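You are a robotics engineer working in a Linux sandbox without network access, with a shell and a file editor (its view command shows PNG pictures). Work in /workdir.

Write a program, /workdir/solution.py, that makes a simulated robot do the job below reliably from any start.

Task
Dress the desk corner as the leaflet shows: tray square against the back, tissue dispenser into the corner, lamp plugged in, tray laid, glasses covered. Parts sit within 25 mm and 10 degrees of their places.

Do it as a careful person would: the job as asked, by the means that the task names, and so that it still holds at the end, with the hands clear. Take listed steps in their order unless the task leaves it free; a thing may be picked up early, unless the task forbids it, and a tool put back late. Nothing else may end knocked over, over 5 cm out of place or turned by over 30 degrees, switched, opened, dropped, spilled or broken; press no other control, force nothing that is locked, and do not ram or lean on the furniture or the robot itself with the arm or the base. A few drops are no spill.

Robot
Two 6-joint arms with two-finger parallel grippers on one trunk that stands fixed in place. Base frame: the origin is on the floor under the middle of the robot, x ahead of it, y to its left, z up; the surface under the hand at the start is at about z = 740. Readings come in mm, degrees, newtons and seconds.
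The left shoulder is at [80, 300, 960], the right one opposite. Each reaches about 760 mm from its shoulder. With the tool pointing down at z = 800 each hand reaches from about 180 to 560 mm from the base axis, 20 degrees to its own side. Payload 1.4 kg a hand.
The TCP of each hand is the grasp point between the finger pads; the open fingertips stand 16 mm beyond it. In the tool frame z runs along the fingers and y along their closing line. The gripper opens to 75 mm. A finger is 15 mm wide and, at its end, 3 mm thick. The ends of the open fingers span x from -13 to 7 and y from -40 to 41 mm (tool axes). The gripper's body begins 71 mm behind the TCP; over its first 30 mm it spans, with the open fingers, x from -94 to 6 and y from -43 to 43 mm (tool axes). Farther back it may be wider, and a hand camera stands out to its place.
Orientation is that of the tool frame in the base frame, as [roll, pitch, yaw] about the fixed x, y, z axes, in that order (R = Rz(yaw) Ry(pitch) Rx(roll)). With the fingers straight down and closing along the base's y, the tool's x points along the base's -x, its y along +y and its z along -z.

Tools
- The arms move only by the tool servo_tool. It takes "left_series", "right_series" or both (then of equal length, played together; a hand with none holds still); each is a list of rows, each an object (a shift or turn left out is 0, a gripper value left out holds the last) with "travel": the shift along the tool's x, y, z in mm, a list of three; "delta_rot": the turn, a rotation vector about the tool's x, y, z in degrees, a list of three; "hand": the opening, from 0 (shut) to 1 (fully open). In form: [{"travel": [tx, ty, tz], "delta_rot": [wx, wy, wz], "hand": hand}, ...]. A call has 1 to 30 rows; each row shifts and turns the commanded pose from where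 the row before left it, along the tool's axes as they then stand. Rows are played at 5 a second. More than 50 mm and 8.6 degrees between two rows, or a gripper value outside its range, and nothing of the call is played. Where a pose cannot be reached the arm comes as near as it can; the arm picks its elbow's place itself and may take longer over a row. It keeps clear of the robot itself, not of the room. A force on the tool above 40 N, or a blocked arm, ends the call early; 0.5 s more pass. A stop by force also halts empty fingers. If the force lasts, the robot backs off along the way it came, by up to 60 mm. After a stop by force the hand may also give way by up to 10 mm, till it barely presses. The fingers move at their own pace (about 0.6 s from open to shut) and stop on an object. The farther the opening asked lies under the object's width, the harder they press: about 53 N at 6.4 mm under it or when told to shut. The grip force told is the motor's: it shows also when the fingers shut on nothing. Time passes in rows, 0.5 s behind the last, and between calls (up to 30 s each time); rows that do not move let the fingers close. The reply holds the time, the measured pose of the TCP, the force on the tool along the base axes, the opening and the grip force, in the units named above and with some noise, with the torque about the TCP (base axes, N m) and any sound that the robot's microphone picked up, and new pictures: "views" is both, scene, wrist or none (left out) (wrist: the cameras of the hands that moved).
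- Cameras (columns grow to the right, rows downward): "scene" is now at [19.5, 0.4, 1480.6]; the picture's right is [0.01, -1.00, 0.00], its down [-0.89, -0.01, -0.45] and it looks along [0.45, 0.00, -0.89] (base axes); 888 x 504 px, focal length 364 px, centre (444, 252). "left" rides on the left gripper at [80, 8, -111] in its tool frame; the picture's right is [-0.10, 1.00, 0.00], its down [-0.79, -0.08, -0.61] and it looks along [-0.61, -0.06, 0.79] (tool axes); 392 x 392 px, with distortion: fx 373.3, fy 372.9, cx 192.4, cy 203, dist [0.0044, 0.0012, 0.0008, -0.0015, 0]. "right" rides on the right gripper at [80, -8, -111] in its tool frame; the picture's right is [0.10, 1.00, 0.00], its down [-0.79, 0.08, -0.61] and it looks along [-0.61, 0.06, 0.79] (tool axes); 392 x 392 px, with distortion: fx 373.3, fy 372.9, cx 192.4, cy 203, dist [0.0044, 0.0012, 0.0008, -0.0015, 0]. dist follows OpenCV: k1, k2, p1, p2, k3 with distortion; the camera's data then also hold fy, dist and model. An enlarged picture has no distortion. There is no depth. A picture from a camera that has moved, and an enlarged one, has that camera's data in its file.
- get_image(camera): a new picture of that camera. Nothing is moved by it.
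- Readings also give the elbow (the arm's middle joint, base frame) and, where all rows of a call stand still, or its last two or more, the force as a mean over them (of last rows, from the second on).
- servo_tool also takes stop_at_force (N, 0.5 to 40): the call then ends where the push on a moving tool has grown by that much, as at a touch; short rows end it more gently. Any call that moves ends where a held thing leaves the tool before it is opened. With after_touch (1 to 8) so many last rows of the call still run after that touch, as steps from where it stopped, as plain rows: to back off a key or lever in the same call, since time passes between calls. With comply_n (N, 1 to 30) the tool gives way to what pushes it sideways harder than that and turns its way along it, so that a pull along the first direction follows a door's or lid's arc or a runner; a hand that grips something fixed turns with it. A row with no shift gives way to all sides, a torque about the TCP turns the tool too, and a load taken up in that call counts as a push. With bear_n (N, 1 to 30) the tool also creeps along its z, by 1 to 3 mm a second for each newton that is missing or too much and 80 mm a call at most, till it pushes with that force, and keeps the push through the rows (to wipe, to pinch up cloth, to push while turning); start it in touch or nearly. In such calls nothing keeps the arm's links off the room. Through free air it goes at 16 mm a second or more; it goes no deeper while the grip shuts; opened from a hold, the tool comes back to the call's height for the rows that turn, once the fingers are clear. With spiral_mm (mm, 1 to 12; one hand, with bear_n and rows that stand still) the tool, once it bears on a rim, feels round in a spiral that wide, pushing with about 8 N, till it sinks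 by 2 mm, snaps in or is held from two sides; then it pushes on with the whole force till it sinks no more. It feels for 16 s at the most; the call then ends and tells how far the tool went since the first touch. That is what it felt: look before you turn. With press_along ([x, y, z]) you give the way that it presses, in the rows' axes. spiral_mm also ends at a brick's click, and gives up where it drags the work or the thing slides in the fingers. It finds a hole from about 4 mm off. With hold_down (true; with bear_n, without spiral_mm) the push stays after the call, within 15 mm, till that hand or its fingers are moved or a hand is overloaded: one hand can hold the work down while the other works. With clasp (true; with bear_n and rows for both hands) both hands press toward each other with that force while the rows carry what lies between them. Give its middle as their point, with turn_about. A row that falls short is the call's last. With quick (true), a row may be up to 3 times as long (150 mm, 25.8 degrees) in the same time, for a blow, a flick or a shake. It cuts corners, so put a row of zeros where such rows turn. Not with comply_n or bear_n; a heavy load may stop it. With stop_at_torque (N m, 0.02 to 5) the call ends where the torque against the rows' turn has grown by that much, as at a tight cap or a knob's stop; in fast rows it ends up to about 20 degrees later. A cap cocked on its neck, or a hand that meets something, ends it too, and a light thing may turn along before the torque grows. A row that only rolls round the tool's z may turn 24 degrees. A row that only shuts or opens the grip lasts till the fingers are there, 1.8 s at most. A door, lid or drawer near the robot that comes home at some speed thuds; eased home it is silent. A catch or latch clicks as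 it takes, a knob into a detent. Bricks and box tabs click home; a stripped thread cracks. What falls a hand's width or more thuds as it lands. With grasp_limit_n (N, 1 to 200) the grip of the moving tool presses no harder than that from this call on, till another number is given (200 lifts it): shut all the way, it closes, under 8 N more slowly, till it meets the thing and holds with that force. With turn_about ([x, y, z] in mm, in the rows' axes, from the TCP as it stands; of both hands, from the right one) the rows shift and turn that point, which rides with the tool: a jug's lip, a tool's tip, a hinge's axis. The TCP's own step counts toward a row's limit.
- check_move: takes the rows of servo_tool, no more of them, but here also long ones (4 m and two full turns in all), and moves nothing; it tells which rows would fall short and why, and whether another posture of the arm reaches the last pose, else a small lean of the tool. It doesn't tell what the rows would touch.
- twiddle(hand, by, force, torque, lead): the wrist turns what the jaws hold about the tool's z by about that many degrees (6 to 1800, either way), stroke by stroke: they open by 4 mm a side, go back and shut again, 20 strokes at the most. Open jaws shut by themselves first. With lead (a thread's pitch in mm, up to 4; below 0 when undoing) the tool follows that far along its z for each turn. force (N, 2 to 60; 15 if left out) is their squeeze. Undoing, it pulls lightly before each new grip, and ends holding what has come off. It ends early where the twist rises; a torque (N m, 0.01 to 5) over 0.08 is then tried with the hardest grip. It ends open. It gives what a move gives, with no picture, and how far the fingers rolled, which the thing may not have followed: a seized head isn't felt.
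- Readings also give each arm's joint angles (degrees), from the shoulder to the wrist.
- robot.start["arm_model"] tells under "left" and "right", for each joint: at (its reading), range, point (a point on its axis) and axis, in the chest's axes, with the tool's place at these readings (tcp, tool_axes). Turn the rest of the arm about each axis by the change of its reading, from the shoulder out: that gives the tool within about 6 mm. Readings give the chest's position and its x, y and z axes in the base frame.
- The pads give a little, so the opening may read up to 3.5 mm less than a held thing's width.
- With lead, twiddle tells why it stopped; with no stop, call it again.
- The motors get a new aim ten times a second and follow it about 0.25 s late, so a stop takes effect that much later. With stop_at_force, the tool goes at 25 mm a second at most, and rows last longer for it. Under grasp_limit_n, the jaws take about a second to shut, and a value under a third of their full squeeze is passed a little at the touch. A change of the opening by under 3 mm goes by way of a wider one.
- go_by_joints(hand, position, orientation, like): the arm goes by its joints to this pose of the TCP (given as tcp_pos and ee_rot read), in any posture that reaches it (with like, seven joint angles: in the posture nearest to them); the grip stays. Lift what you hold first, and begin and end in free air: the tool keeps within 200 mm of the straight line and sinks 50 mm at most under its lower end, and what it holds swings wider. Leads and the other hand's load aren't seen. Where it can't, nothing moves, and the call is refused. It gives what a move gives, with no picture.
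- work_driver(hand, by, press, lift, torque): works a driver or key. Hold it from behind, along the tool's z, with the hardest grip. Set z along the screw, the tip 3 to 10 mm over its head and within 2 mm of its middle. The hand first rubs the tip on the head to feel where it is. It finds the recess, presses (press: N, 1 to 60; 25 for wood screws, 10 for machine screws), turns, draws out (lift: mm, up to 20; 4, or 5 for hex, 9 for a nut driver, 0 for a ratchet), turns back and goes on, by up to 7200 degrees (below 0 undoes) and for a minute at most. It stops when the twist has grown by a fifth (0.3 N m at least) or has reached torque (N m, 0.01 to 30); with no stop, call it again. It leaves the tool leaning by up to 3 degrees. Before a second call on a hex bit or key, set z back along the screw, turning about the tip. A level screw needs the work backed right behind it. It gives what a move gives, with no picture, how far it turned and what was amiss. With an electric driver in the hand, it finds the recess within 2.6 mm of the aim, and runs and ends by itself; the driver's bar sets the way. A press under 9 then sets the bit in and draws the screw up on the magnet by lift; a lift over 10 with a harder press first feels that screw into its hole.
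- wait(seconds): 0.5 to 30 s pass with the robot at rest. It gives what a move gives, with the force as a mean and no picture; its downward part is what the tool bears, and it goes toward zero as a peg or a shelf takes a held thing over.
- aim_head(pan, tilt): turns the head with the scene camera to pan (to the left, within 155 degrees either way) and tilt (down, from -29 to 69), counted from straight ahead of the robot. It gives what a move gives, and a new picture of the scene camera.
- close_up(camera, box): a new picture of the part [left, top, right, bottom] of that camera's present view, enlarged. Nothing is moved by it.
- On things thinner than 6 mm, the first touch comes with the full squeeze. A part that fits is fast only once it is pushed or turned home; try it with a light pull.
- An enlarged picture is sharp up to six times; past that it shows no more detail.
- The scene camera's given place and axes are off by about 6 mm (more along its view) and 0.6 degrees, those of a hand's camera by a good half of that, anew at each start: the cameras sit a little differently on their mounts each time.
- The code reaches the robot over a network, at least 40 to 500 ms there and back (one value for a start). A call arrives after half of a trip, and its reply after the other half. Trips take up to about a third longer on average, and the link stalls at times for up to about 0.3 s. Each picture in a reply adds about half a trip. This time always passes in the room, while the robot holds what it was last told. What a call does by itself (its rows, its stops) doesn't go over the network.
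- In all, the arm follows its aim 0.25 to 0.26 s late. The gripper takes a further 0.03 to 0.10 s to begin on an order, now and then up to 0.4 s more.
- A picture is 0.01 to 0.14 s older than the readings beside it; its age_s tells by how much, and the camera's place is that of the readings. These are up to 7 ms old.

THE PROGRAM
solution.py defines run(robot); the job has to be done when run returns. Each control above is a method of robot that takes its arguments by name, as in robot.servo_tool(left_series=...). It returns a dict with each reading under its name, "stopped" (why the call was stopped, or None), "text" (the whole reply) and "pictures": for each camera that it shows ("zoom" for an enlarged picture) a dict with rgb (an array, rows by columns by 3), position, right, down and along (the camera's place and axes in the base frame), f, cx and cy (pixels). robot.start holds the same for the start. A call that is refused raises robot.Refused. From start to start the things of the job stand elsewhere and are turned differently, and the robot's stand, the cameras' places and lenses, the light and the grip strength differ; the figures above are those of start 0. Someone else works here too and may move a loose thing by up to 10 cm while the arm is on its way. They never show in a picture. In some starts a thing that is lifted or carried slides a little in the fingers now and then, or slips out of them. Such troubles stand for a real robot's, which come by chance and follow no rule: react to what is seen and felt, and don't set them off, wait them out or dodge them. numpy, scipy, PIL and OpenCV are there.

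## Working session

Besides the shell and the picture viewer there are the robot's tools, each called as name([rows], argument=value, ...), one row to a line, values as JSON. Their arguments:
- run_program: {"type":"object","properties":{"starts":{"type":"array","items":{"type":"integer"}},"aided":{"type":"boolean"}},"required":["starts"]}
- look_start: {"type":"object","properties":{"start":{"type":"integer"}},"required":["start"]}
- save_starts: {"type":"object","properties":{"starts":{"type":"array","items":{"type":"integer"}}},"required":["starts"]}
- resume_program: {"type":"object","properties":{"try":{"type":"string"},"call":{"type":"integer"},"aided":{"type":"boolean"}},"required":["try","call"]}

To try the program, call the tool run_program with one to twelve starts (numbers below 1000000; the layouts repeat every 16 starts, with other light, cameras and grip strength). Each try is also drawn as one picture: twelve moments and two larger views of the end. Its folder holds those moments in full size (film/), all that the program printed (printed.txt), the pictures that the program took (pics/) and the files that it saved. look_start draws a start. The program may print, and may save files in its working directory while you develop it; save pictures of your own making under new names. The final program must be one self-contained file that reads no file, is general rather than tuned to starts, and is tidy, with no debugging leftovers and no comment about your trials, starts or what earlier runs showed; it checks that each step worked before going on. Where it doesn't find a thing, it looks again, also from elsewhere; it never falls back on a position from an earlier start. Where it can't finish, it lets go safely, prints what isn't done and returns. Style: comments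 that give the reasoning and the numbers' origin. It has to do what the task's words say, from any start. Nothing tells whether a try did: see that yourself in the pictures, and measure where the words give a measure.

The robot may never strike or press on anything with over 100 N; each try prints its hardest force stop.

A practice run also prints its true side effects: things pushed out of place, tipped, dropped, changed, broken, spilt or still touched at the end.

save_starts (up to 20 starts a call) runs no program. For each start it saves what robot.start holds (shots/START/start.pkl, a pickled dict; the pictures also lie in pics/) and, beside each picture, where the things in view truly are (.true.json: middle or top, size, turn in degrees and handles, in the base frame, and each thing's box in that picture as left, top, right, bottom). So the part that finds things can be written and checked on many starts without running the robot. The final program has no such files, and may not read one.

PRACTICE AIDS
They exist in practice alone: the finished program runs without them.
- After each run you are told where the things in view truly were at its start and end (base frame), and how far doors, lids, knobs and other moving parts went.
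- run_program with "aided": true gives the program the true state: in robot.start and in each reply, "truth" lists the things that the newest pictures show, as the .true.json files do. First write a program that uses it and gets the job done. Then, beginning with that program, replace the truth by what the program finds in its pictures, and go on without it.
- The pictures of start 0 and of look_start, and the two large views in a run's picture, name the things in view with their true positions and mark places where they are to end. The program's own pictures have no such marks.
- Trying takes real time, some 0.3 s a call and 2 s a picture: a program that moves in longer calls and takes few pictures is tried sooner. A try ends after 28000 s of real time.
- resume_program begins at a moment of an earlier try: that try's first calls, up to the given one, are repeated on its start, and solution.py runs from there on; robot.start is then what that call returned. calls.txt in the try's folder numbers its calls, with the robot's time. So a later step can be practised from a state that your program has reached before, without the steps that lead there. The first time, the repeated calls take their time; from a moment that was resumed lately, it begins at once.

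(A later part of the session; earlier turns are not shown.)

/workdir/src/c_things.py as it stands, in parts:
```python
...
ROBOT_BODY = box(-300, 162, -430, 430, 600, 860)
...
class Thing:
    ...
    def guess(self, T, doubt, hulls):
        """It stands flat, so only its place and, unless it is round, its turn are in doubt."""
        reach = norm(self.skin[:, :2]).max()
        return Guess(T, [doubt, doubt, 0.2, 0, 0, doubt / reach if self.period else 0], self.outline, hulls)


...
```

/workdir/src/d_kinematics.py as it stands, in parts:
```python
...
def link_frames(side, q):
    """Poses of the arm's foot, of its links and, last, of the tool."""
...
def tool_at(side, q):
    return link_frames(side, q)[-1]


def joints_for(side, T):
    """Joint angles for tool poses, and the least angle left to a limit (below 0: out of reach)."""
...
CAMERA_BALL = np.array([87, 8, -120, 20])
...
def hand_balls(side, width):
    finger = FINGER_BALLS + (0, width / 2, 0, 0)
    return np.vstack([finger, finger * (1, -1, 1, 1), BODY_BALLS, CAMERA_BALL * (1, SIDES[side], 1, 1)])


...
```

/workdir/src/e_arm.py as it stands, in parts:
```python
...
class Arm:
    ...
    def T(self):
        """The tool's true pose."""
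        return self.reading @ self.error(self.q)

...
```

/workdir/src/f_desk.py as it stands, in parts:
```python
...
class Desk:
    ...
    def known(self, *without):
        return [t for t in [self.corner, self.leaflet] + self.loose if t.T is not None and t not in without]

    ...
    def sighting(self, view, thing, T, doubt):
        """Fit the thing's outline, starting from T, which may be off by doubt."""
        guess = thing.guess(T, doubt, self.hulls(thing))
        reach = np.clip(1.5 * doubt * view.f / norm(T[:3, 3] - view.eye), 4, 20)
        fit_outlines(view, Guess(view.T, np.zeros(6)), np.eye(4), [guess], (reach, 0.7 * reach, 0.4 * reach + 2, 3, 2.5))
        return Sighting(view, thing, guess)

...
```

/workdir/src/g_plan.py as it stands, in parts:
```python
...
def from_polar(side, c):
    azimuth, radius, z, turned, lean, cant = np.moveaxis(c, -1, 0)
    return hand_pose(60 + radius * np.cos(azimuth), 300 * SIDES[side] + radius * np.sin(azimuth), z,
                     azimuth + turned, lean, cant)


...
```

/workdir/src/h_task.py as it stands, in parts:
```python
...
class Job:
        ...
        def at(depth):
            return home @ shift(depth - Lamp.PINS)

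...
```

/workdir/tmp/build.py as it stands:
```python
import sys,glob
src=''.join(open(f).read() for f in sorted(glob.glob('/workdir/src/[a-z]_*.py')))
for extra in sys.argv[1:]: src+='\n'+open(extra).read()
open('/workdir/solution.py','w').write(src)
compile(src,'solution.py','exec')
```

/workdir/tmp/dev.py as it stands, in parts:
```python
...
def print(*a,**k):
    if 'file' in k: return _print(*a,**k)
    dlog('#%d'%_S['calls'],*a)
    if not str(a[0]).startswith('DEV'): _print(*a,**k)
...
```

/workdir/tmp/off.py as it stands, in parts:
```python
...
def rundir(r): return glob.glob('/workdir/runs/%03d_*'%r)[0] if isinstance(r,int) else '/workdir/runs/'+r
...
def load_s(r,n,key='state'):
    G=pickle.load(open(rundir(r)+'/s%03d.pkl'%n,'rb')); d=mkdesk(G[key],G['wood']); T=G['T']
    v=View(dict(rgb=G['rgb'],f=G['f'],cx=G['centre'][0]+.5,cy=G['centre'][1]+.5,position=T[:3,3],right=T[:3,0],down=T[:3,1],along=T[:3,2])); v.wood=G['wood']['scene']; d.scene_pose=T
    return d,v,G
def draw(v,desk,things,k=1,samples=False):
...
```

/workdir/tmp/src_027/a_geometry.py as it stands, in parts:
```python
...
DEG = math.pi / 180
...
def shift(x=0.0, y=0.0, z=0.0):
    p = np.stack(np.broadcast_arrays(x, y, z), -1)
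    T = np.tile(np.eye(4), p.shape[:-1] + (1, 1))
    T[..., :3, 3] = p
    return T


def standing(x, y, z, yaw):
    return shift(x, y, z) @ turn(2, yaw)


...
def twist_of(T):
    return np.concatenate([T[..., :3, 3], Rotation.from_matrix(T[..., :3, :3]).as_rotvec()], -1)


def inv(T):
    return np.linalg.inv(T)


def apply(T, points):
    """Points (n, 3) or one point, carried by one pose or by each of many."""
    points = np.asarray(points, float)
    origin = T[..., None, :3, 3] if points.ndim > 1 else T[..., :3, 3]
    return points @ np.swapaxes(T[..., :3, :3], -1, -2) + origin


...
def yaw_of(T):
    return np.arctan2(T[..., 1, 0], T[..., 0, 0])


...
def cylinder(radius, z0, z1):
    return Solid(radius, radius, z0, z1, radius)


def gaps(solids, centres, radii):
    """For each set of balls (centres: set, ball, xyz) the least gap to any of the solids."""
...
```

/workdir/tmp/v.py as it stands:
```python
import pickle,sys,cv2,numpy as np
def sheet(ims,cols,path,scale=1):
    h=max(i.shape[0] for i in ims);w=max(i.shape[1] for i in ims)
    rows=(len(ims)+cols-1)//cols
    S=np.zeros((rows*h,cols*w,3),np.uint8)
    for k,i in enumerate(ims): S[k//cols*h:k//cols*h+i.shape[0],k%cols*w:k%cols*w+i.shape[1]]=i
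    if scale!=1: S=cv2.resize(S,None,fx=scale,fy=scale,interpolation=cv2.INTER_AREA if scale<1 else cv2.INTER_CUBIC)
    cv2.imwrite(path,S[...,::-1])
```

```bash
cd /workdir/runs; grep -n -B9 -A8 "arm was blocked" 029_start4/dev.txt | cut -c1-260 | head -50; echo ======; grep -v " g[0-9][0-9][0-9] " 029_start9/dev.txt | grep -v "DEV tips\|DEV put\|DEV tray" | cut -c1-330
```

```text
41-#143 g031 l [446. 187. 830.] d [-0.1 -1.3 -1.3] [ 0.  0. -0.] n62 sh0.84 u2.6 *lam:0.3/0.8/1.0(3,-1,1,0d tilt90) des:1.0/0.8/0.2 tra:-0.1/1.0/0.1(0,-2,0,-0d)
42-#145 g032 l [456. 187. 829.] d [ 0.3 -0.4  0.3] [-0.  -0.1 -0.1] n65 sh0.95 u1.3 *lam:0.2/0.8/1.0(1,-2,1,1d tilt91) des:1.0/0.9/0.2 tra:-0.4/1.0/0.1(-0,-2,0,-0d)
43-#148 g033 l [460. 187. 829.] d [-0.2 -0.2 -0.1] [ 0. -0. -0.] n65 sh0.89 u1.1 *lam:0.2/0.8/1.0(0,-1,1,1d tilt91) des:1.0/0.9/0.2 tra:-0.6/1.0/0.1(-1,-2,0,-0d)
44-#149 DEV tips [ 0.5  0.1 -0.9] 0 (0,-2,1,1d tilt91)
45-#150 DEV tips [3.3 1.3 1.7] 2.5 (-0,-1,1,1d tilt91)
46-#151 DEV tips [6.  1.3 1.1] 5 (1,-1,1,1d tilt91)
47-#152 DEV tips [10.1  1.4  1.1] 8 (-0,-1,1,0d tilt91)
48-#153 DEV tips [12.2  1.8  0.9] 12 (1,-0,1,1d tilt91)
49-#154 DEV tips [13.9  1.9  1. ] 15 (0,-0,0,1d tilt91)
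50:#155 REPLY servo_tool heard: snap|stops so far: 1|stopped in row 6 (left hand): the arm was blocked; the commanded pose is now the measured one
51:#155 the left arm stopped: stopped in row 6 (left hand): the arm was blocked; the commanded pose is now the measured one
52-#156 REPLY servo_tool stops so far: 1
53-#156 DEV tips [16.   0.1  1.7] 0 (-0,-2,1,1d tilt91)
54-#157 REPLY servo_tool stops so far: 1
55-#158 REPLY servo_tool stops so far: 1
56-#159 REPLY servo_tool stops so far: 1
57-#160 REPLY servo_tool stops so far: 1
58-#160 g034 l [398. 190. 882.] d [-0.1  0.5  1.1] [-0.1 -0.1 -0.1] n186 sh0.88 u1.5 des:0.7/0.8/0.6 lam:0.8/0.9/0.8(-2,-2,-1,1d tilt91)
59-#161 REPLY servo_tool stops so far: 1
======
#46 s007 tra(1,-0,-0,-0d) tis(0,0,0,0d) bot(-0,-1,1) bot(0,-0,1) lamMISSING cov(1,-1,1) cov(0,-0,1) remMISSING tum(0,0,-0) tum(0,0,-0)
#64 DEV move left tissue dispenser 2.0 [420.6 699.8 740. ] False 4
#74 DEV took tissue dispenser 28.6 [0.8 1.2 1.7]
#94 s020 tra(1,-0,-1,-0d) tis(-0,-0,0,0d) bot(-0,-1,1) bot(0,-0,1) lam(-3,4,-0,-0d tilt90) cov(1,-1,1) cov(0,-0,1) rem(1,2,0,-0d) tum(0,0,-0) tum(1,0,-0)
#94 DEV slide left 24 14 [129.  -46.   24.5]
#103 DEV took tray 11.9 [ 0.4  0.  -0.4]
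#129 s032 tra(1,-1,-0,0d) tis(-0,-0,0,0d) bot(-0,-1,1) bot(0,-0,1) lam(-3,4,-0,-0d tilt90) cov(1,-1,1) cov(0,-0,1) rem(1,2,0,-0d) tum(0,0,-0) tum(0,0,-0)
#129 DEV slide left 31 21 [129.  -45.7  24.5]
#138 DEV took tray 12.4 [ 0.4  0.  -0.9]
#154 s038 tra(3,0,-0,0d) tis(-0,-0,0,0d) bot(-0,-1,1) bot(0,-0,1) lam(-3,4,-0,-0d tilt90) cov(1,-1,1) cov(0,-0,1) rem(1,2,0,-0d) tum(0,0,-0) tum(0,0,-0)
#154 DEV move left tissue dispenser 3.7 [396.6 425.8 739.9] True 4
#164 DEV took tissue dispenser 29.0 [0.1 0.6 1.6]
#188 s044 tra(3,0,-0,0d) tis(0,-0,-0,-0d) bot(-0,-1,1) bot(0,-0,1) lam(-3,4,-0,-0d tilt90) cov(1,-1,1) cov(0,-0,1) rem(1,2,1,-1d) tum(0,0,-0) tum(1,0,-0)
#188 DEV move left lamp 8.5 [487.   89.8 793.4] True 13
#194 the lamp is not where it was
#204 s047 tra(3,0,-0,0d) tis(0,-0,-0,-0d) bot(-0,-1,1) bot(0,-0,1) lamMISSING cov(1,-1,1) cov(0,-0,1) rem(1,2,0,-1d) tum(0,0,-0) tum(0,0,-0)
#206 DEV move left lamp 8.6 [487.   89.8 793.4] True 12
#217 DEV took lamp 41.0 [0.2 0.  0.1]
#242 REPLY servo_tool heard: snap
#254 s057 tra(3,0,-0,0d) tis(0,-0,-0,-0d) bot(-0,-1,1) bot(0,-0,1) lam(1,-0,-0,-1d tilt89) cov(1,-1,1) cov(0,-0,1) rem(1,1,1,-0d) tum(0,0,-0) tum(1,0,-0)
#254 DEV move left bottle 0.7 [446.5 194.8 743.9] True 5
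#265 DEV took bottle 47.9 [1.1 0.6 0.7]
#286 s063 tra(3,0,-0,0d) tis(0,-0,-0,-0d) bot(0,0,0) bot(0,-0,1) lam(1,-0,-0,-1d tilt89) cov(1,-1,1) cov(0,-0,1) rem(1,1,1,-0d) tum(0,0,-0) tum(1,0,-0)
#286 DEV move right bottle 0.7 [446.5 -15.2 743.9] True 4
#289 REPLY servo_tool right hand out of reach, approached as far as the arm can: row 1 (row 1: the arm would meet the robot's body; short by 10.0 mm and 0.0 degrees)
#289 the right arm stopped: out of reach
#299 s064 tra(3,0,-0,0d) tis(0,-0,-0,-0d) bot(0,0,0) bot(0,-0,1) lam(1,-0,-0,-1d tilt89) cov(1,-1,1) cov(0,-0,1) rem(1,1,1,-0d) tum(0,0,-0) tum(1,0,-0)
#299 DEV move right bottle 0.8 [446.5 -15.2 743.9] True 1
#307 DEV took bottle 48.1 [-0.1 -0.1 -0.4]
#329 s070 tra(3,0,-0,0d) tis(0,-0,-0,-0d) bot(0,0,0) bot(1,-0,0) lam(1,-0,-0,-1d tilt89) cov(1,-1,1) cov(0,-0,1) rem(1,1,1,-0d) tum(0,-0,-0) tum(1,0,-0)
#329 DEV move left remote 25.5 [420.6 654.8 740. ] False 263
#333 the remote is not where it was
#343 s072 tra(3,0,-0,0d) tis(0,-0,-0,0d) bot(0,0,0) bot(1,-0,0) lam(1,-0,-0,-1d tilt89) cov(1,-1,1) cov(0,-0,1) rem(1,1,1,1d) tum(0,0,-0) tum(1,0,-0)
#343 DEV move left remote 10.7 [420.6 654.8 740. ] False 120
#354 DEV took remote 41.4 [ 0.1 -0.4  0.3]
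#358 REPLY servo_tool stopped in row 30 (left hand): the held thing left the tool; the commanded pose is now the measured one
#358 the left arm stopped: stopped in row 30 (left hand): the held thing left the tool; the commanded pose is now the measured one
#367 s076 tra(3,0,-0,0d) tis(0,-0,-0,0d) bot(0,0,0) bot(1,-0,0) lam(1,-0,-0,-1d tilt89) cov(1,-1,1) cov(0,-0,1) rem(-83,74,1,11d) tum(0,-0,-0) tum(1,0,-0)
#367 DEV move left remote 2.4 [361.5  89.8 743.9] True 15
#371 the remote is not where it was
#381 s078 tra(3,0,-0,0d) tis(0,-0,-0,0d) bot(0,0,0) bot(1,-0,0) lam(1,-0,-0,-1d tilt89) cov(1,-1,1) cov(0,-0,1) rem(0,1,0,-0d) tum(0,-0,-0) tum(0,0,-0)
#381 DEV move left remote 2.6 [361.5  89.8 743.9] True 20
#389 DEV took remote 41.2 [-0.3 -0.3 -0.5]
#410 s084 tra(3,0,-1,0d) tis(0,-0,-0,0d) bot(0,0,0) bot(1,-0,0) lam(1,-0,-0,-1d tilt89) cov(1,-1,1) cov(0,-0,1) rem(-0,1,0,-0d) tum(0,-0,-0) tum(1,0,-0)
#410 DEV move right tumbler 0.4 [330.5 194.8 743.9] True 4
#419 DEV took tumbler 52.4 [ 0.8 -0.2 -0.2]
#439 s090 tra(3,0,-1,0d) tis(0,-0,-0,0d) bot(0,0,0) bot(1,-0,0) lam(1,-0,-0,-1d tilt89) cov(1,-1,1) cov(0,-0,1) rem(-0,1,0,-0d) tum(-0,-0,-0) tum(1,0,-0)
#439 DEV move right tumbler 0.1 [330.5 -15.2 743.9] True 2
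#447 DEV took tumbler 52.4 [-0.1 -0.6  0.2]
#468 s096 tra(3,0,-1,0d) tis(0,-0,-0,0d) bot(0,0,0) bot(1,-0,0) lam(1,-0,-0,-1d tilt89) cov(1,-1,1) cov(0,-0,1) rem(-0,1,0,-0d) tum(-0,-0,-0) tum(-0,0,-0)
#468 DEV move left cover 3.9 [331.9 195.6 810.4] True 4
#477 DEV took cover 60.1 [-0.3 -0.1 -0.5]
#480 REPLY servo_tool left hand out of reach, approached as far as the arm can: row 24 (row 24: the arm would meet the robot's body; short by 9.0 mm and 2.0 degrees)
#480 the left arm stopped: out of reach
#481 REPLY servo_tool left hand out of reach, approached as far as the arm can: row 3 (row 3: the arm would meet the robot's body; short by 4.0 mm and 0.0 degrees)
#481 the left arm stopped: out of reach
#498 s102 tra(3,0,-1,0d) tis(0,-0,-0,0d) bot(0,0,0) bot(1,-0,0) lam(1,-0,-0,-1d tilt89) cov(0,-1,1) cov(0,-0,1) rem(-0,1,0,-0d) tum(-0,-0,-0) tum(-0,0,-0)
#498 DEV move left cover 3.7 [331.9 195.6 810.4] True 3
#508 DEV took cover 60.1 [ 0.3  0.  -0.9]
#511 REPLY servo_tool left hand out of reach, approached as far as the arm can: row 26 (row 26: the arm would meet the robot's body; short by 11.0 mm and 3.0 degrees)
#511 the left arm stopped: out of reach
#532 s108 tra(3,0,-1,0d) tis(0,-0,-0,0d) bot(0,0,0) bot(1,-0,0) lam(1,-0,-0,-1d tilt89) cov(1,-0,1) cov(0,-0,1) rem(-0,1,0,-0d) tum(-0,-0,-0) tum(-0,0,-0)
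#532 DEV move left cover 4.3 [331.9 195.6 810.4] True 5
#541 DEV took cover 60.1 [ 0.2 -0.3 -0.7]
#564 s116 tra(3,0,-1,0d) tis(0,-0,-0,0d) bot(1,0,0) bot(1,-0,0) lam(1,-0,-0,-1d tilt89) cov(1,0,-1) cov(0,-0,1) rem(-0,1,0,-0d) tum(-0,-0,-0) tum(-0,0,-0)
#564 DEV move right cover 4.1 [330.8 -15.7 810.4] True 0
#574 DEV took cover 59.4 [-0.8  0.1 -0.3]
#597 s124 tra(3,0,-1,0d) tis(0,-0,-0,0d) bot(0,0,0) bot(1,-0,0) lam(1,-0,-0,-1d tilt89) cov(1,0,-1) cov(1,-1,-1) rem(-0,1,0,-0d) tum(-0,-1,-0) tum(-0,0,-0)
#597 The desk corner is dressed.
#597 calls 597 cpu 100
```

```bash
cd /workdir/runs; awk -F'[# ]' '($2>=188 && $2<=212)||($2>=329 && $2<=372)' 029_start9/dev.txt | grep " g[0-9]" | cut -c1-250; grep -n -B6 -A3 "steps farther" 029_start4/dev.txt | cut -c1-220; grep -h "meet the robot" 02[1-9]*/dev.txt | cut -c1-200; cd ../tmp; cat > q.py <<'E'
from off import *
M=pickle.load(open(rundir('029_start9')+'/mov.pkl','rb'))
for m in M:
    if m['n'] in (287,288,289,290,480,481,511):
        print(m['n'],m['side'],len(m['c']),'q0',m['q0']/DEG,'c0',m['c0']/DEG,'q',m['q']/DEG,'tcp',tool_at(m['side'],m['q'])[:3,3],'first',m['c'][0]/DEG,'last',m['c'][-1]/DEG,m['k'])
E
python3 q.py
```

```text
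#192 g045 l [179. 600. 823.] d [ 2.3  0.2 -1. ] [0.1 0.  0.1] n192 sh0.83 u2.1 des:1.0/0.8/0.2 tis:0.5/0.8/0.4(2,-0,-0,0d) lam:0.7/0.9/1.0(-2,2,-0,-2d tilt90) rem:-0.4/0.8/0.3(1,2,0,-1d)
#194 g046 l [204. 591. 799.] d [ 0.7  0.  -0.4] [-0.1  0.   0. ] n164 sh0.69 u1.0 tis:0.0/0.7/0.3X(2,-0,-0,0d) lam:0.1/0.7/1.0X(-2,2,-0,-2d tilt90) rem:-0.5/0.7/0.2X(1,2,0,-1d)
#206 g048 l [ 209.  560. 1010.] d [ 0.1 -0.   0.1] [0. 0. 0.] 
#210 g049 l [163. 605. 842.] d [ 1.5 -0.4  0. ] [0.2 0.  0.1] n216 sh0.87 u1.5 des:0.9/0.8/0.2 tis:0.6/0.8/0.4(1,0,-0,-0d) lam:0.8/0.9/1.0(1,0,-0,-0d tilt90) rem:-0.0/0.9/0.7(1,1,1,-0d)
#212 g050 l [199. 593. 810.] d [-0.1  0.  -0.3] [-0.   0.   0.1] n151 sh0.84 u0.7 tis:0.4/0.8/0.2(2,-0,0,-0d) lam:0.7/0.9/1.0(-0,1,-0,-1d tilt90) rem:-0.6/0.8/0.2(1,1,1,-1d)
#333 g071 l [487. 560. 806.] d [-0.7  0.4  0.6] [ 0.  -0.1  0. ] n38 sh0.00 u0.0 rem:-0.8/0.0/0.3X(2,-54,1,8d)
#347 g073 l [409. 601. 846.] d [-0.3  0.4 -0.9] [-0.1 -0.2  0. ] n66 sh0.79 u1.3 rem:1.0/0.8/0.8(1,1,0,1d)
#349 g074 l [434. 602. 802.] d [ 0.1 -0.1 -0.7] [ 0.  0. -0.] n65 sh0.82 u0.8 rem:1.0/0.8/0.7(2,1,0,1d)
#356 g075 l [460. 606. 795.] d [ 0.  -0.   0.1] [-0.   0.1 -0. ]  *rem:1.0/1.0/0.7(1,2,-1,0d)
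#371 g077 l [308. 739. 825.] d [-0.1  0.1 -0. ] [-0.1 -0.  -0. ] n81 sh0.19 u0.4 rem:-0.1/0.2/0.9X(-83,74,1,11d)
267-#339 REPLY servo_tool stops so far: 1
268-#340 REPLY servo_tool stops so far: 1
269-#340 DEV put cover [-1.   0.6  5.5  0.   0.4  0. ]
270-#341 REPLY servo_tool stops so far: 1
271-#342 REPLY servo_tool stops so far: 1
272-#342 g072 l [336. 299. 851.] d [-0.4 -0.2  0.1] [ 0. -0.  0.] n83 sh0.81 u0.8 *cov:1.0/1.0/0.9(-2,-2,2 tilt15) bot:1.0/1.0/0.2(-2,-3,1) tum:0.1/0.5/0.2X(1,1,0)
273:#343 row 1 steps farther than a row can; nothing moved
274-#344 REPLY servo_tool stops so far: 1
275-#345 REPLY servo_tool stops so far: 1
276-#346 REPLY servo_tool stops so far: 1
#98 REPLY servo_tool right hand out of reach, approached as far as the arm can: row 2 (row 2: the arm would meet the robot's body; short by 8.0 mm and 0.0 degrees)
#289 REPLY servo_tool right hand out of reach, approached as far as the arm can: row 1 (row 1: the arm would meet the robot's body; short by 10.0 mm and 0.0 degrees)
#480 REPLY servo_tool left hand out of reach, approached as far as the arm can: row 24 (row 24: the arm would meet the robot's body; short by 9.0 mm and 2.0 degrees)
#481 REPLY servo_tool left hand out of reach, approached as far as the arm can: row 3 (row 3: the arm would meet the robot's body; short by 4.0 mm and 0.0 degrees)
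#511 REPLY servo_tool left hand out of reach, approached as far as the arm can: row 26 (row 26: the arm would meet the robot's body; short by 11.0 mm and 3.0 degrees)
287 right 1 q0 [-119.9  -10.3   95.2   79.7   -0.    -0.1] c0 [-120.  -10.   95.   80.   -0.    0.] q [-120.   -10.2   95.1   79.8    0.     0. ] tcp [ -56.2 -501.6 1058.1] first [-120.  -10.   95.   80.   -0.    0.] last [-120.  -10.   95.   80.   -0.    0.] {'grasp_limit_n': 200}
289 right 34 q0 [-120.   -10.2   95.1   79.8    0.     0. ] c0 [-120.  -10.   95.   80.   -0.    0.] q [  6.5 -39.1 134.7  60.1  -2.4  -5.9] tcp [ 220.7 -279.2  963.6] first [-116.8  -11.1   95.7   79.6    0.    -0.2] last [  6.8 -39.3 147.4  48.1  -2.3  -6. ] {}
290 right 3 q0 [  6.5 -39.1 134.7  60.1  -2.4  -5.9] c0 [  6.5 -39.1 134.7  60.1  -2.4  -5.9] q [  6.7 -39.2 134.7  60.1  -2.2  -5.8] tcp [ 220.6 -279.   963.6] first [  6.5 -39.1 134.7  60.1  -2.4  -5.9] last [  6.5 -39.1 134.7  60.1  -2.4  -5.9] {}
480 left 40 q0 [-61.8  55.6  66.1  37.4   1.2   1.5] c0 [-61.7  54.9  66.   37.4   1.1   1.7] q [-34.3 -18.8 149.8  28.3   0.6   3.4] tcp [228.2 186.4 854.2] first [-62.   53.4  68.8  36.3   0.9   1.8] last [-20.4   2.  131.9  25.9  -1.4  -3.7] {}
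481 left 7 q0 [-34.3 -18.8 149.8  28.3   0.6   3.4] c0 [-34.3 -18.8 149.8  28.3   0.6   3.4] q [-34.1 -19.5 149.7  29.3   0.4   3.3] tcp [227.  188.5 856.2] first [-34.3 -19.3 149.4  29.    0.6   3.4] last [-34.1 -21.5 146.1  34.4   0.6   3.6] {}
511 left 40 q0 [-62.1  63.5  49.3  58.2   1.9   5.1] c0 [-61.9  62.8  49.3  58.3   2.3   5.3] q [-27.5 -11.4 141.6  40.3   0.3  -0.6] tcp [227.6 211.3 862. ] first [-61.9  61.   52.6  56.9   2.1   5.3] last [-20.1  11.7 119.3  40.8  -0.3  -3.4] {}
```

```bash
cd /workdir; cat tmp/sh.py; python3 tmp/sh.py 029_start9 45 46 48 71 73 74 75 77 x0.6
```

```text
import sys,glob;sys.path.insert(0,'/workdir/tmp')
from v import *
d=glob.glob('/workdir/runs/%03d_*'%int(sys.argv[1]))[0] if sys.argv[1].isdigit() else '/workdir/runs/'+sys.argv[1]
ims=[]
for a in sys.argv[2:]:
    if a.startswith('x'): continue
    lo,_,hi=a.partition('-')
    for n in range(int(lo),int(hi or lo)+1):
        for f in glob.glob(d+'/[gs]%03d.jpg'%n):
            if hi and '/s' in f[-9:]: continue
            im=cv2.imread(f)[...,::-1].copy(); cv2.putText(im,str(n),(5,25),0,.9,(255,255,0),2); ims.append(im)
sc=[float(a[1:]) for a in sys.argv if a.startswith('x')]
big=ims[0].shape[1]>1000
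sheet(ims,min(len(ims),1 if big else 4 if len(ims)>6 else 3),'/workdir/tmp/a.png',sc[0] if sc else 1 if big else .75)
```

View /workdir/tmp/a.png

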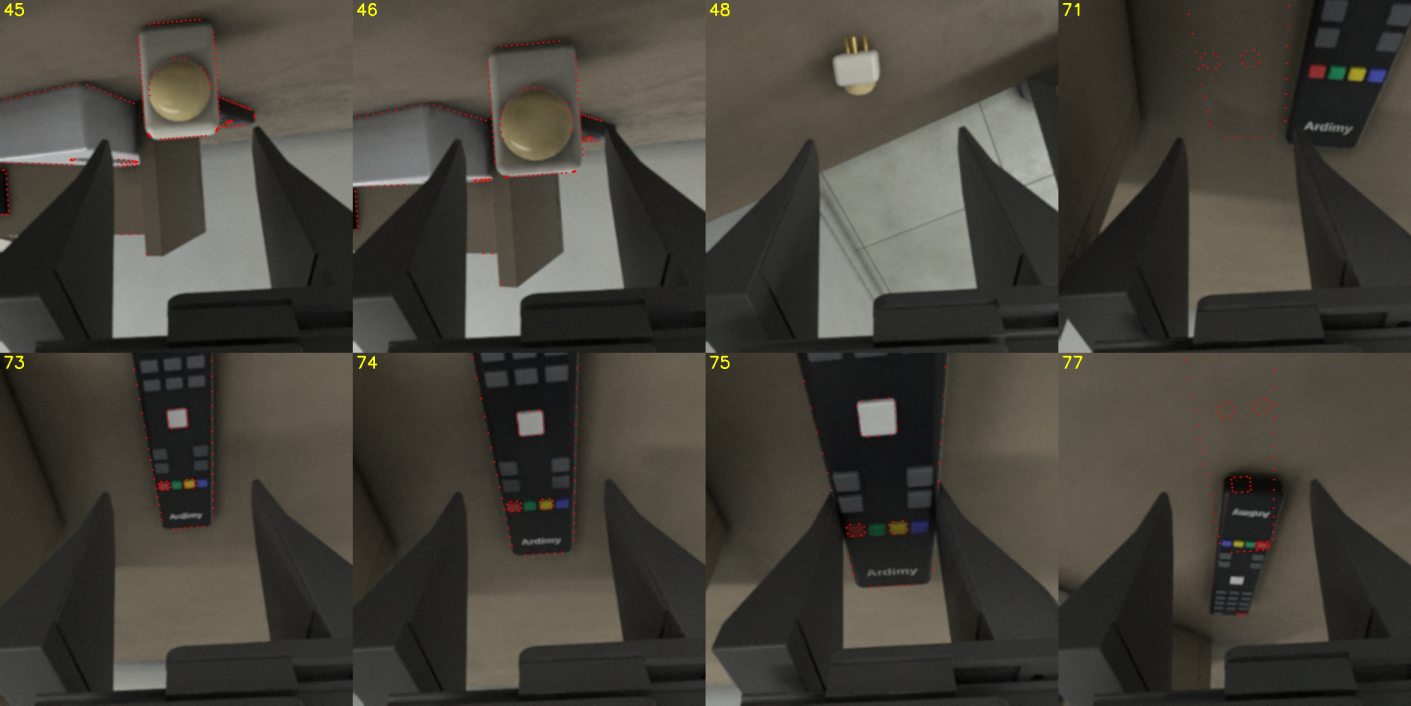

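```bash
cd /workdir/tmp; cat > q.py <<'E'
from off import *
d,v,G=load_s('029_start9',76,'after')
im=draw(v,d,d.known(),1); cv2.imwrite('a.png',cv2.resize(im[200:750,50:850,::-1],None,fx=1.6,fy=1.6))
t=d.remote
for x in G['truth']:
    if 'tele' in x['name']: print(x); tr=x
print(t.T[:3,3],yaw_of(t.T)/DEG)
s=d.sighting(v,t,t.T,3); print(s.colour,s.guess.share,s.visible,s.guess.seen,s.merit)
s=d.sighting(v,t,standing(*tr['centre'][:2],740,(tr['yaw']+90)*DEG),3); print(s.colour,s.guess.share,s.visible,s.guess.seen,s.merit)
E
python3 q.py
```

```text
{'name': 'television handset', 'centre': [413.0, 649.0, 749.0], 'size': [42.0, 176.0, 19.0], 'yaw': -138.0, 'tilt': 0, 'foot_top_z': [740.0, 759.0]}
{'name': 'television handset', 'centre': [413.0, 649.0, 749.0], 'size': [42.0, 176.0, 19.0], 'yaw': -138.0, 'tilt': 0, 'foot_top_z': [740.0, 759.0]}
{'name': 'television handset', 'centre': [413.0, 649.0, 749.0], 'size': [42.0, 176.0, 19.0], 'yaw': -138.0, 'tilt': 0, 'foot_top_z': [740.0, 759.0]}
{'name': 'television handset', 'centre': [413.0, 649.0, 749.0], 'size': [42.0, 176.0, 19.0], 'yaw': -138.0, 'tilt': 0, 'foot_top_z': [740.0, 759.0]}
[330.  723.3 740. ] -37.0415832007786
0.7016129010627347 0.5583314 0.30617283950617286 37 0.6971635412531404
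1.0000000105184668 1.0 0.7555555555555556 67 1.7384539838636417
```

View /workdir/tmp/a.png

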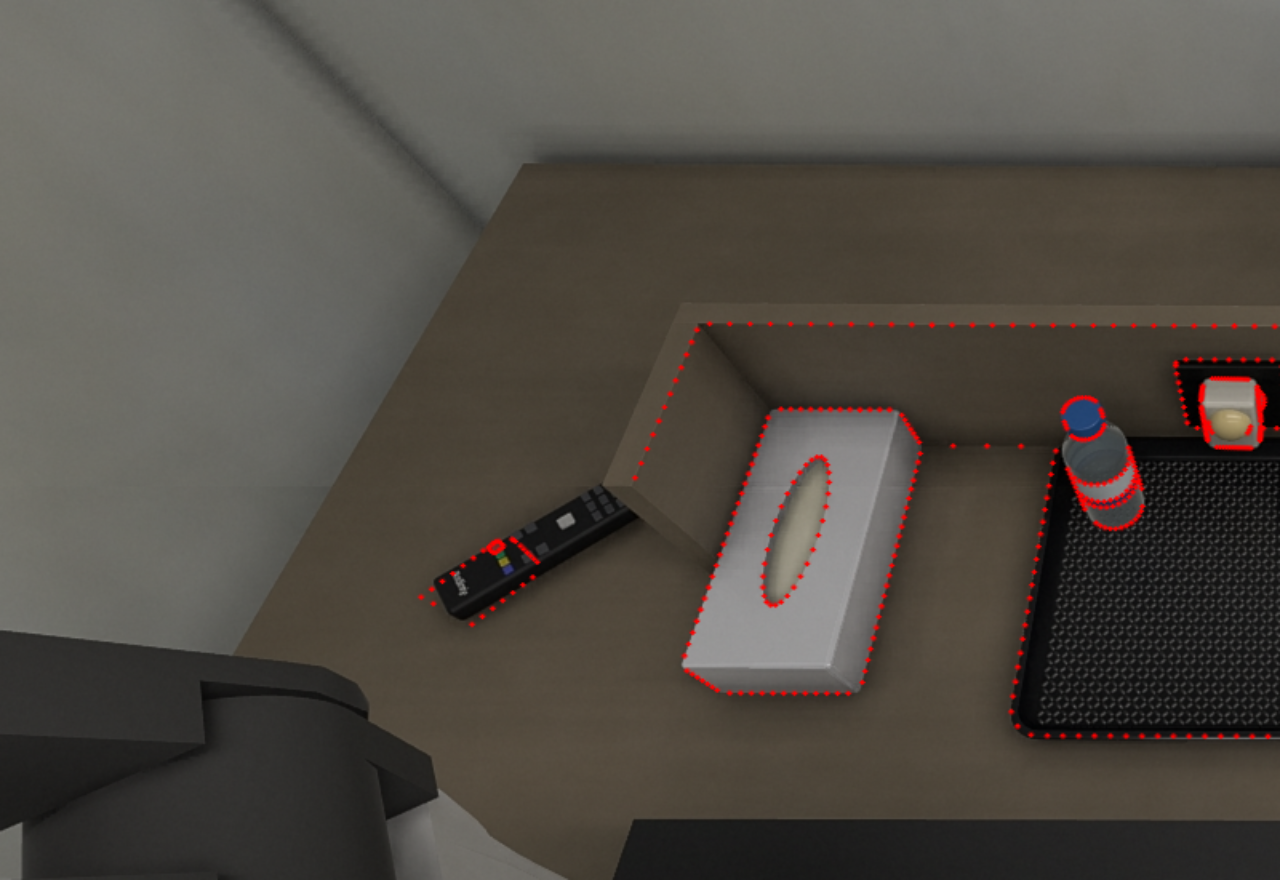

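```bash
cd /workdir; awk -F'[# ]' '($2>=322 && $2<=385)' runs/029_start4/dev.txt | grep -v "stops so far: 1$" | cut -c1-250; cat > tmp/x6.py <<'E'
import re
def _run(robot):
    job=Job(robot); arm=job.arms[0]; out=[]
    for az in (0,-50):
      for turned in (0,70) if az==0 else (0,):
        for lean in (-20,0,20,45):
          for z in (770,850,930,1010,1090):
            rs=np.arange(380,80,-10.)
            P=from_polar('left',np.array([[az*DEG,r,z,turned*DEG,lean*DEG,0] for r in rs]))
            st=twist_of(inv(np.concatenate([arm.aim[None],P[:-1]]))@P)
            rows=[{"travel":s[:3].tolist(),"delta_rot":(s[3:]/DEG).tolist()} for s in st]
            r=robot.check_move(left_series=rows)
            out.append((az,turned,lean,z,P,r['text']))
    _pk.dump(out,open('probe.pkl','wb'))
E
python3 tmp/build.py tmp/dev.py tmp/x6.py
```

```text
#323 g066 l [231. -63. 852.] d [-1.4 -0.4  1. ] [ 0.  -0.  -0.1] n70 sh0.84 u1.6 cov:1.0/0.8/1.0(-1,-1,1)
#325 g067 l [237. -67. 802.] d [ 0.  -0.1  0.4] [-0.  0.  0.] n70 sh0.84 u0.6 cov:0.9/0.8/1.0(-0,-1,1)
#328 DEV took cover 60.0 [-0.2 -0.3  0.2]
#330 g068 l [243. -77. 792.] d [ 0.  -0.1  0.1] [-0. -0. -0.] n11 sh0.57 u0.3 *cov:0.6/0.9/0.9(-1,-3,0)
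#333 g069 l [333. 297. 862.] d [-0.2 -0.  -0.7] [ 0.1 -0.2 -0.2] n79 sh0.91 u1.4 *cov:1.0/1.0/0.9(-2,-3,2) bot:1.0/1.0/0.2(-1,-3,1) rem:0.1/0.7/0.1(-1,-1,1,0d)
#335 g070 l [333. 297. 850.] d [ 0.3 -0.   0.1] [-0.  0.  0.] n74 sh0.92 u0.7 *cov:1.0/1.0/0.9(-2,-4,1 tilt1) bot:1.0/1.0/0.2(-1,-3,1) tum:0.3/1.0/0.1(1,0,0)
#337 g071 l [335. 299. 848.] d [ 0.2 -0.1  0.1] [-0.   0.   0.1] n77 sh0.89 u1.3 *cov:1.0/1.0/0.9(-1,-3,1) bot:1.0/1.0/0.2(-1,-2,1) tum:0.3/0.9/0.1(1,1,0)
#340 DEV put cover [-1.   0.6  5.5  0.   0.4  0. ]
#342 g072 l [336. 299. 851.] d [-0.4 -0.2  0.1] [ 0. -0.  0.] n83 sh0.81 u0.8 *cov:1.0/1.0/0.9(-2,-2,2 tilt15) bot:1.0/1.0/0.2(-2,-3,1) tum:0.1/0.5/0.2X(1,1,0)
#343 row 1 steps farther than a row can; nothing moved
#347 g073 l [286. -57. 790.] d [ 0. -0. -0.] [0.  0.1 0.1]  *cov:0.4/1.0/0.9(-2,-3,0 tilt1)
#353 DEV put cover [ 0.8 -0.3  1.1 -0.2 -0.1  0.1]
#357 g074 l [257. -41. 850.] d [0.  0.7 1.2] [-0.2  0.1  0.1] n94 sh0.87 u1.7 tra:1.0/1.0/0.1(-0,-2,0,-0d) cov:1.0/0.9/1.0(-2,-1,1)
#364 s075 tra(-1,-2,0,-0d) tis(-1,-2,-1,-0d) bot(-1,-2,1) bot(-1,-2,1) lam(-1,-2,0,-1d tilt91) cov(-1,-2,1) cov(-0,-3,1) rem(-1,-2,1,0d) tum(-1,-2,0) tum(-0,-2,0)
#364 DEV move left cover 3.5 [331.3 293.3 810.5] True 2
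#368 g076 l [271. -30. 853.] d [-0.5  0.4  0.2] [ 0.1  0.  -0.1] n104 sh0.85 u0.8 cov:1.0/0.9/1.0(-1,-2,1) cov:1.0/0.8/0.2(-1,-2,1)
#370 g077 l [277. -43. 804.] d [0.  0.1 0.3] [-0.1  0.  -0. ] n70 sh0.84 u0.4 cov:0.9/0.8/1.0(-1,-2,1)
#372 DEV took cover 59.8 [-0.4  0.7 -0.3]
#374 g078 l [285. -56. 793.] d [-0.1  0.   0. ] [0. 0. 0.] n7 sh0.52 u1.1 *cov:0.4/0.9/0.9(-0,-2,0)
#377 g079 l [332. 294. 861.] d [-0.6  0.1  0.2] [ 0.  -0.  -0.1] n134 sh0.81 u0.9 *cov:0.7/0.9/0.9(-1,-3,1) bot:1.0/1.0/0.2(-1,-2,1) rem:0.7/0.6/0.6(-1,-2,1,-0d) tum:0.3/1.0/0.5(-1,-2,0)
#379 g080 l [331. 293. 851.] d [-0.2  0.2  0.2] [-0.  0. -0.] n131 sh0.85 u0.7 *cov:0.9/0.9/0.9(-1,-2,0) bot:1.0/1.0/0.3(-2,-2,1) rem:0.7/0.7/0.6(-1,-2,1,-0d) tum:0.4/0.9/0.4(-1,-2,0)
#381 g081 l [333. 294. 848.] d [-0.1  0.1  0.1] [0. 0. 0.] n131 sh0.85 u0.4 *cov:0.8/0.9/0.9(-1,-2,0) bot:1.0/1.0/0.3(-2,-2,1) rem:0.7/0.7/0.6(-1,-2,1,-0d) tum:0.5/1.0/0.4(-1,-2,0)
#384 DEV put cover [-0.6  0.7  0.4  0.   0.2  0.1]
```

run_program(starts=[0], aided=true)

```text
start 0: the program ran to its end; ended at 17 s after 60 calls; force stops 0; side effects: none; picture: runs/030_start0/film.png
truly, at the start (base frame, mm): guest tray middle [341.0, -30.0, 749.0], turned -98.0 degrees; tissue dispenser middle [357.0, 266.0, 769.0], turned -20.0 degrees; mini water bottle middle [403.0, -491.0, 808.0], turned 53.0 degrees; small tumbler middle [394.0, -308.0, 781.0], turned 101.0 degrees; glass cover middle [225.0, -278.0, 748.0], turned 73.0 degrees; mini water bottle middle [516.0, -370.0, 808.0], turned 84.0 degrees; small tumbler middle [257.0, -481.0, 781.0], turned -46.0 degrees; glass cover middle [234.0, -375.0, 748.0], turned 99.0 degrees; television handset middle [337.0, 576.0, 749.0], turned 86.0 degrees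; plug-in lamp middle [289.0, 449.0, 771.0], turned -121.0 degrees; leaflet middle [683.0, -339.0, 873.0], turned -82.0 degrees
truly, at the end (base frame, mm): guest tray middle [341.0, -30.0, 749.0], turned -98.0 degrees; tissue dispenser middle [357.0, 266.0, 769.0], turned -20.0 degrees; mini water bottle middle [403.0, -491.0, 808.0], turned 53.0 degrees; small tumbler middle [394.0, -308.0, 781.0], turned 101.0 degrees; glass cover middle [225.0, -278.0, 748.0], turned 73.0 degrees; mini water bottle middle [516.0, -370.0, 808.0], turned 84.0 degrees; small tumbler middle [257.0, -481.0, 781.0], turned -46.0 degrees; glass cover middle [234.0, -375.0, 748.0], turned 99.0 degrees; television handset middle [337.0, 576.0, 749.0], turned 86.0 degrees; plug-in lamp middle [289.0, 449.0, 771.0], turned -121.0 degrees; leaflet middle [683.0, -339.0, 873.0], turned -82.0 degrees
calls 60 cpu 0
```

```bash
cd /workdir/tmp; cat > q.py <<'E'
from off import *
import re
O=pickle.load(open(rundir('030_start0')+'/probe.pkl','rb'))
print(O[7][5][:700])
FOOT=cylinder(70,860,1025).at(shift(60,300))
for az,turned,lean,z,P,text in O:
    rows=[int(m) for m in re.findall(r"row (\d+): the arm would meet",text)]
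    if not rows: print(az,turned,lean,z,'-',re.findall(r"row \d+: [^;]*",text)[:1]); continue
    k=min(rows)-1; T=P[k]; q,sl=joints_for('left',T); fr=link_frames('left',q); H=hand_balls('left',75); c=apply(T,H[:,:3])
    up=cylinder(35,-264,0).at(fr[2])
    g=[gaps([s],c[None],H[:,3])[0] for s in (ROBOT_BODY,FOOT,up)]
    print(az,turned,lean,z,'r',380-10*k,'q',(q/DEG).round(),'gaps body/foot/upper',np.array(g),'cam',(apply(T,CAMERA_BALL[:3])-(60,300,0)).round(),re.findall(r"meet[^;]*",text)[0])
E
python3 q.py; cd ..; python3 tmp/sh.py 029_start4 69-72 79-81 x0.6
```

```text
left hand would fall short: row 28, 29, 30 (row 28: the arm would meet the robot's body; short by 8.0 mm and 0.0 degrees; no clear posture reaches the last pose from here; it does with the tool turned by [-11.0, 11.0, 0.0] degrees about the base axes)
0 0 -20 770 r 100 q [  0.  21. 147.  32.  -0.   0.] gaps body/foot/upper [-12.3 -30.2  16.1] cam [ 59.   8. 913.] meet the robot's body
0 0 -20 850 - ['row 1: joint 4 at its end (1 is at the shoulder)']
0 0 -20 930 - ['row 1: joint 4 at its end (1 is at the shoulder)']
0 0 -20 1010 - ['row 1: joint 4 at its end (1 is at the shoulder)']
0 0 -20 1090 - ['row 1: joint 4 at its end (1 is at the shoulder)']
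0 0 0 770 r 140 q [  0.   6. 155.  19.  -0.   0.] gaps body/foot/upper [ 10.  -36.4  35.4] cam [ 53.   8. 890.] meet the robot's body
0 0 0 850 r 160 q [  0.  -7. 142.  45.  -0.   0.] gaps body/foot/upper [ 40.  -16.6  -0.6] cam [ 73.   8. 970.] meet the robot's body
0 0 0 930 r 110 q [  0. -26. 136.  70.  -0.   0.] gaps body/foot/upper [ 40.    5.  -11.7] cam [  23.    8. 1050.] meet the robot's body
0 0 0 1010 - ['row 1: joint 4 at its end (1 is at the shoulder)']
0 0 0 1090 - ['row 1: joint 4 at its end (1 is at the shoulder)']
0 0 20 770 r 230 q [  0.   7. 154.  -1.  -0.   0.] gaps body/foot/upper [-14.8  18.1  40. ] cam [107.   8. 853.] meet the robot's body
0 0 20 850 r 190 q [  0. -21. 152.  29.  -0.   0.] gaps body/foot/upper [ 40.  -22.3  13.3] cam [ 67.   8. 933.] meet the robot's body
0 0 20 930 r 170 q [  0. -33. 139.  54.  -0.   0.] gaps body/foot/upper [ 40.  -32.   -2.8] cam [  47.    8. 1013.] meet the robot's body
0 0 20 1010 - []
0 0 20 1090 - ['row 24: joint 4 at its end (1 is at the shoulder)']
0 0 45 770 r 250 q [  0.  11. 173. -49.  -0.   0.] gaps body/foot/upper [-18.4  39.6  40. ] cam [104.   8. 793.] meet the robot's body
0 0 45 850 r 190 q [  0. -54. 172.  16.  -0.   0.] gaps body/foot/upper [ -6.7 -44.   26.5] cam [ 44.   8. 873.] meet the robot's body
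0 0 45 930 r 220 q [  0. -46. 153.  29.  -0.   0.] gaps body/foot/upper [ 40.  -15.9  13.5] cam [ 74.   8. 953.] meet the robot's body
0 0 45 1010 r 150 q [  0. -61. 136.  60.  -0.   0.] gaps body/foot/upper [ 40.  -11.7   1.4] cam [   4.    8. 1033.] meet the robot's body
0 0 45 1090 - []
0 70 -20 770 r 150 q [ 27.  20. 147.  28.  14. -42.] gaps body/foot/upper [-7.9 40.  40. ] cam [129. -36. 913.] meet the robot's body
0 70 -20 850 r 140 q [ 28.   0. 143.  52.  13. -40.] gaps body/foot/upper [-4.8 24.9 40. ] cam [119. -36. 993.] meet the robot's body
0 70 -20 930 r 100 q [ 35. -17. 137.  77.  11. -34.] gaps body/foot/upper [ 40.  -12.1   6.2] cam [  79.  -36. 1073.] meet the robot's body
0 70 -20 1010 - ['row 1: joint 4 at its end (1 is at the shoulder)']
0 70 -20 1090 - ['row 1: joint 4 at its end (1 is at the shoulder)']
0 70 0 770 r 160 q [ 13.   5. 156.  19.  -0. -57.] gaps body/foot/upper [-5.4 35.9 40. ] cam [123. -79. 890.] meet the robot's body
0 70 0 850 r 140 q [ 15. -18. 150.  48.  -0. -55.] gaps body/foot/upper [-4.7 10.4 40. ] cam [103. -79. 970.] meet the robot's body
0 70 0 930 r 110 q [ 18. -32. 139.  73.  -0. -52.] gaps body/foot/upper [ 40.  -17.9   7.4] cam [  73.  -79. 1050.] meet the robot's body
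0 70 0 1010 - ['row 1: joint 4 at its end (1 is at the shoulder)']
0 70 0 1090 - ['row 1: joint 4 at its end (1 is at the shoulder)']
0 70 20 770 r 160 q [ -5.  -3. 162.  15. -19. -75.] gaps body/foot/upper [-13.3  27.4  40. ] cam [ 110. -113.  853.] meet the robot's body
0 70 20 850 r 140 q [ -6. -28. 155.  48. -19. -75.] gaps body/foot/upper [-4.6 -1.2 40. ] cam [  90. -113.  933.] meet the robot's body
0 70 20 930 r 120 q [ -7. -38. 140.  73. -19. -76.] gaps body/foot/upper [ 40.  -21.1   6.6] cam [  70. -113. 1013.] meet the robot's body
0 70 20 1010 - ['row 27: joint 4 at its end (1 is at the shoulder)']
0 70 20 1090 - ['row 1: joint 4 at its end (1 is at the shoulder)']
0 70 45 770 r 170 q [ -30.   10.  158.   21.  -44. -104.] gaps body/foot/upper [-12.2  28.6  40. ] cam [ 112. -135.  793.] meet the robot's body
0 70 45 850 r 150 q [ -34.  -14.  153.   55.  -43. -110.] gaps body/foot/upper [-6.7  2.1 40. ] cam [  92. -135.  873.] meet the robot's body
0 70 45 930 r 130 q [ -39.  -26.  141.   83.  -42. -116.] gaps body/foot/upper [ 40.  -17.3   4.6] cam [  72. -135.  953.] meet the robot's body
0 70 45 1010 - ['row 21: joint 4 at its end (1 is at the shoulder)']
0 70 45 1090 - ['row 1: joint 4 at its end (1 is at the shoulder)']
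-50 0 -20 770 r 220 q [-50.  37. 116.  47.  -0.   0.] gaps body/foot/upper [ 1.9 40.  40. ] cam [ 121. -132.  913.] meet the robot's body
-50 0 -20 850 - ['row 1: joint 4 at its end (1 is at the shoulder)']
-50 0 -20 930 - ['row 1: joint 4 at its end (1 is at the shoulder)']
-50 0 -20 1010 - ['row 1: joint 4 at its end (1 is at the shoulder)']
-50 0 -20 1090 - ['row 1: joint 4 at its end (1 is at the shoulder)']
-50 0 0 770 r 240 q [-50.  23. 131.  26.   0.   0.] gaps body/foot/upper [ 0.9 40.  40. ] cam [ 104. -112.  890.] meet the robot's body
-50 0 0 850 r 210 q [-50.   4. 131.  44.  -0.  -0.] gaps body/foot/upper [-3.3 33.3 40. ] cam [ 85. -89. 970.] meet the robot's body
-50 0 0 930 r 110 q [-50. -26. 136.  70.  -0.  -0.] gaps body/foot/upper [ 40.    5.  -11.7] cam [  21.  -12. 1050.] meet the robot's body
-50 0 0 1010 - ['row 1: joint 4 at its end (1 is at the shoulder)']
-50 0 0 1090 - ['row 1: joint 4 at its end (1 is at the shoulder)']
-50 0 20 770 r 290 q [-50.  17. 140.   3.   0.   0.] gaps body/foot/upper [-8.4 40.  40. ] cam [ 114. -123.  853.] meet the robot's body
-50 0 20 850 r 220 q [-50. -13. 147.  26.   0.   0.] gaps body/foot/upper [-0.7  7.5 35.7] cam [ 69. -69. 933.] meet the robot's body
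-50 0 20 930 r 170 q [-50. -33. 139.  54.   0.   0.] gaps body/foot/upper [ 40.  -32.   -2.8] cam [  36.  -31. 1013.] meet the robot's body
-50 0 20 1010 - []
-50 0 20 1090 - ['row 24: joint 4 at its end (1 is at the shoulder)']
-50 0 45 770 r 320 q [-50.  18. 157. -41.  -0.   0.] gaps body/foot/upper [-6. 40. 40.] cam [ 118. -128.  793.] meet the robot's body
-50 0 45 850 r 230 q [-50. -33. 168.   0.  -0.   0.] gaps body/foot/upper [-6.7 -6.  40. ] cam [ 60. -59. 873.] meet the robot's body
-50 0 45 930 r 220 q [-50. -46. 153.  29.  -0.   0.] gaps body/foot/upper [ 40.  -15.9  13.5] cam [ 53. -51. 953.] meet the robot's body
-50 0 45 1010 r 150 q [-50. -61. 136.  60.  -0.  -0.] gaps body/foot/upper [ 40.  -11.7   1.4] cam [   8.    2. 1033.] meet the robot's body
-50 0 45 1090 - []
```

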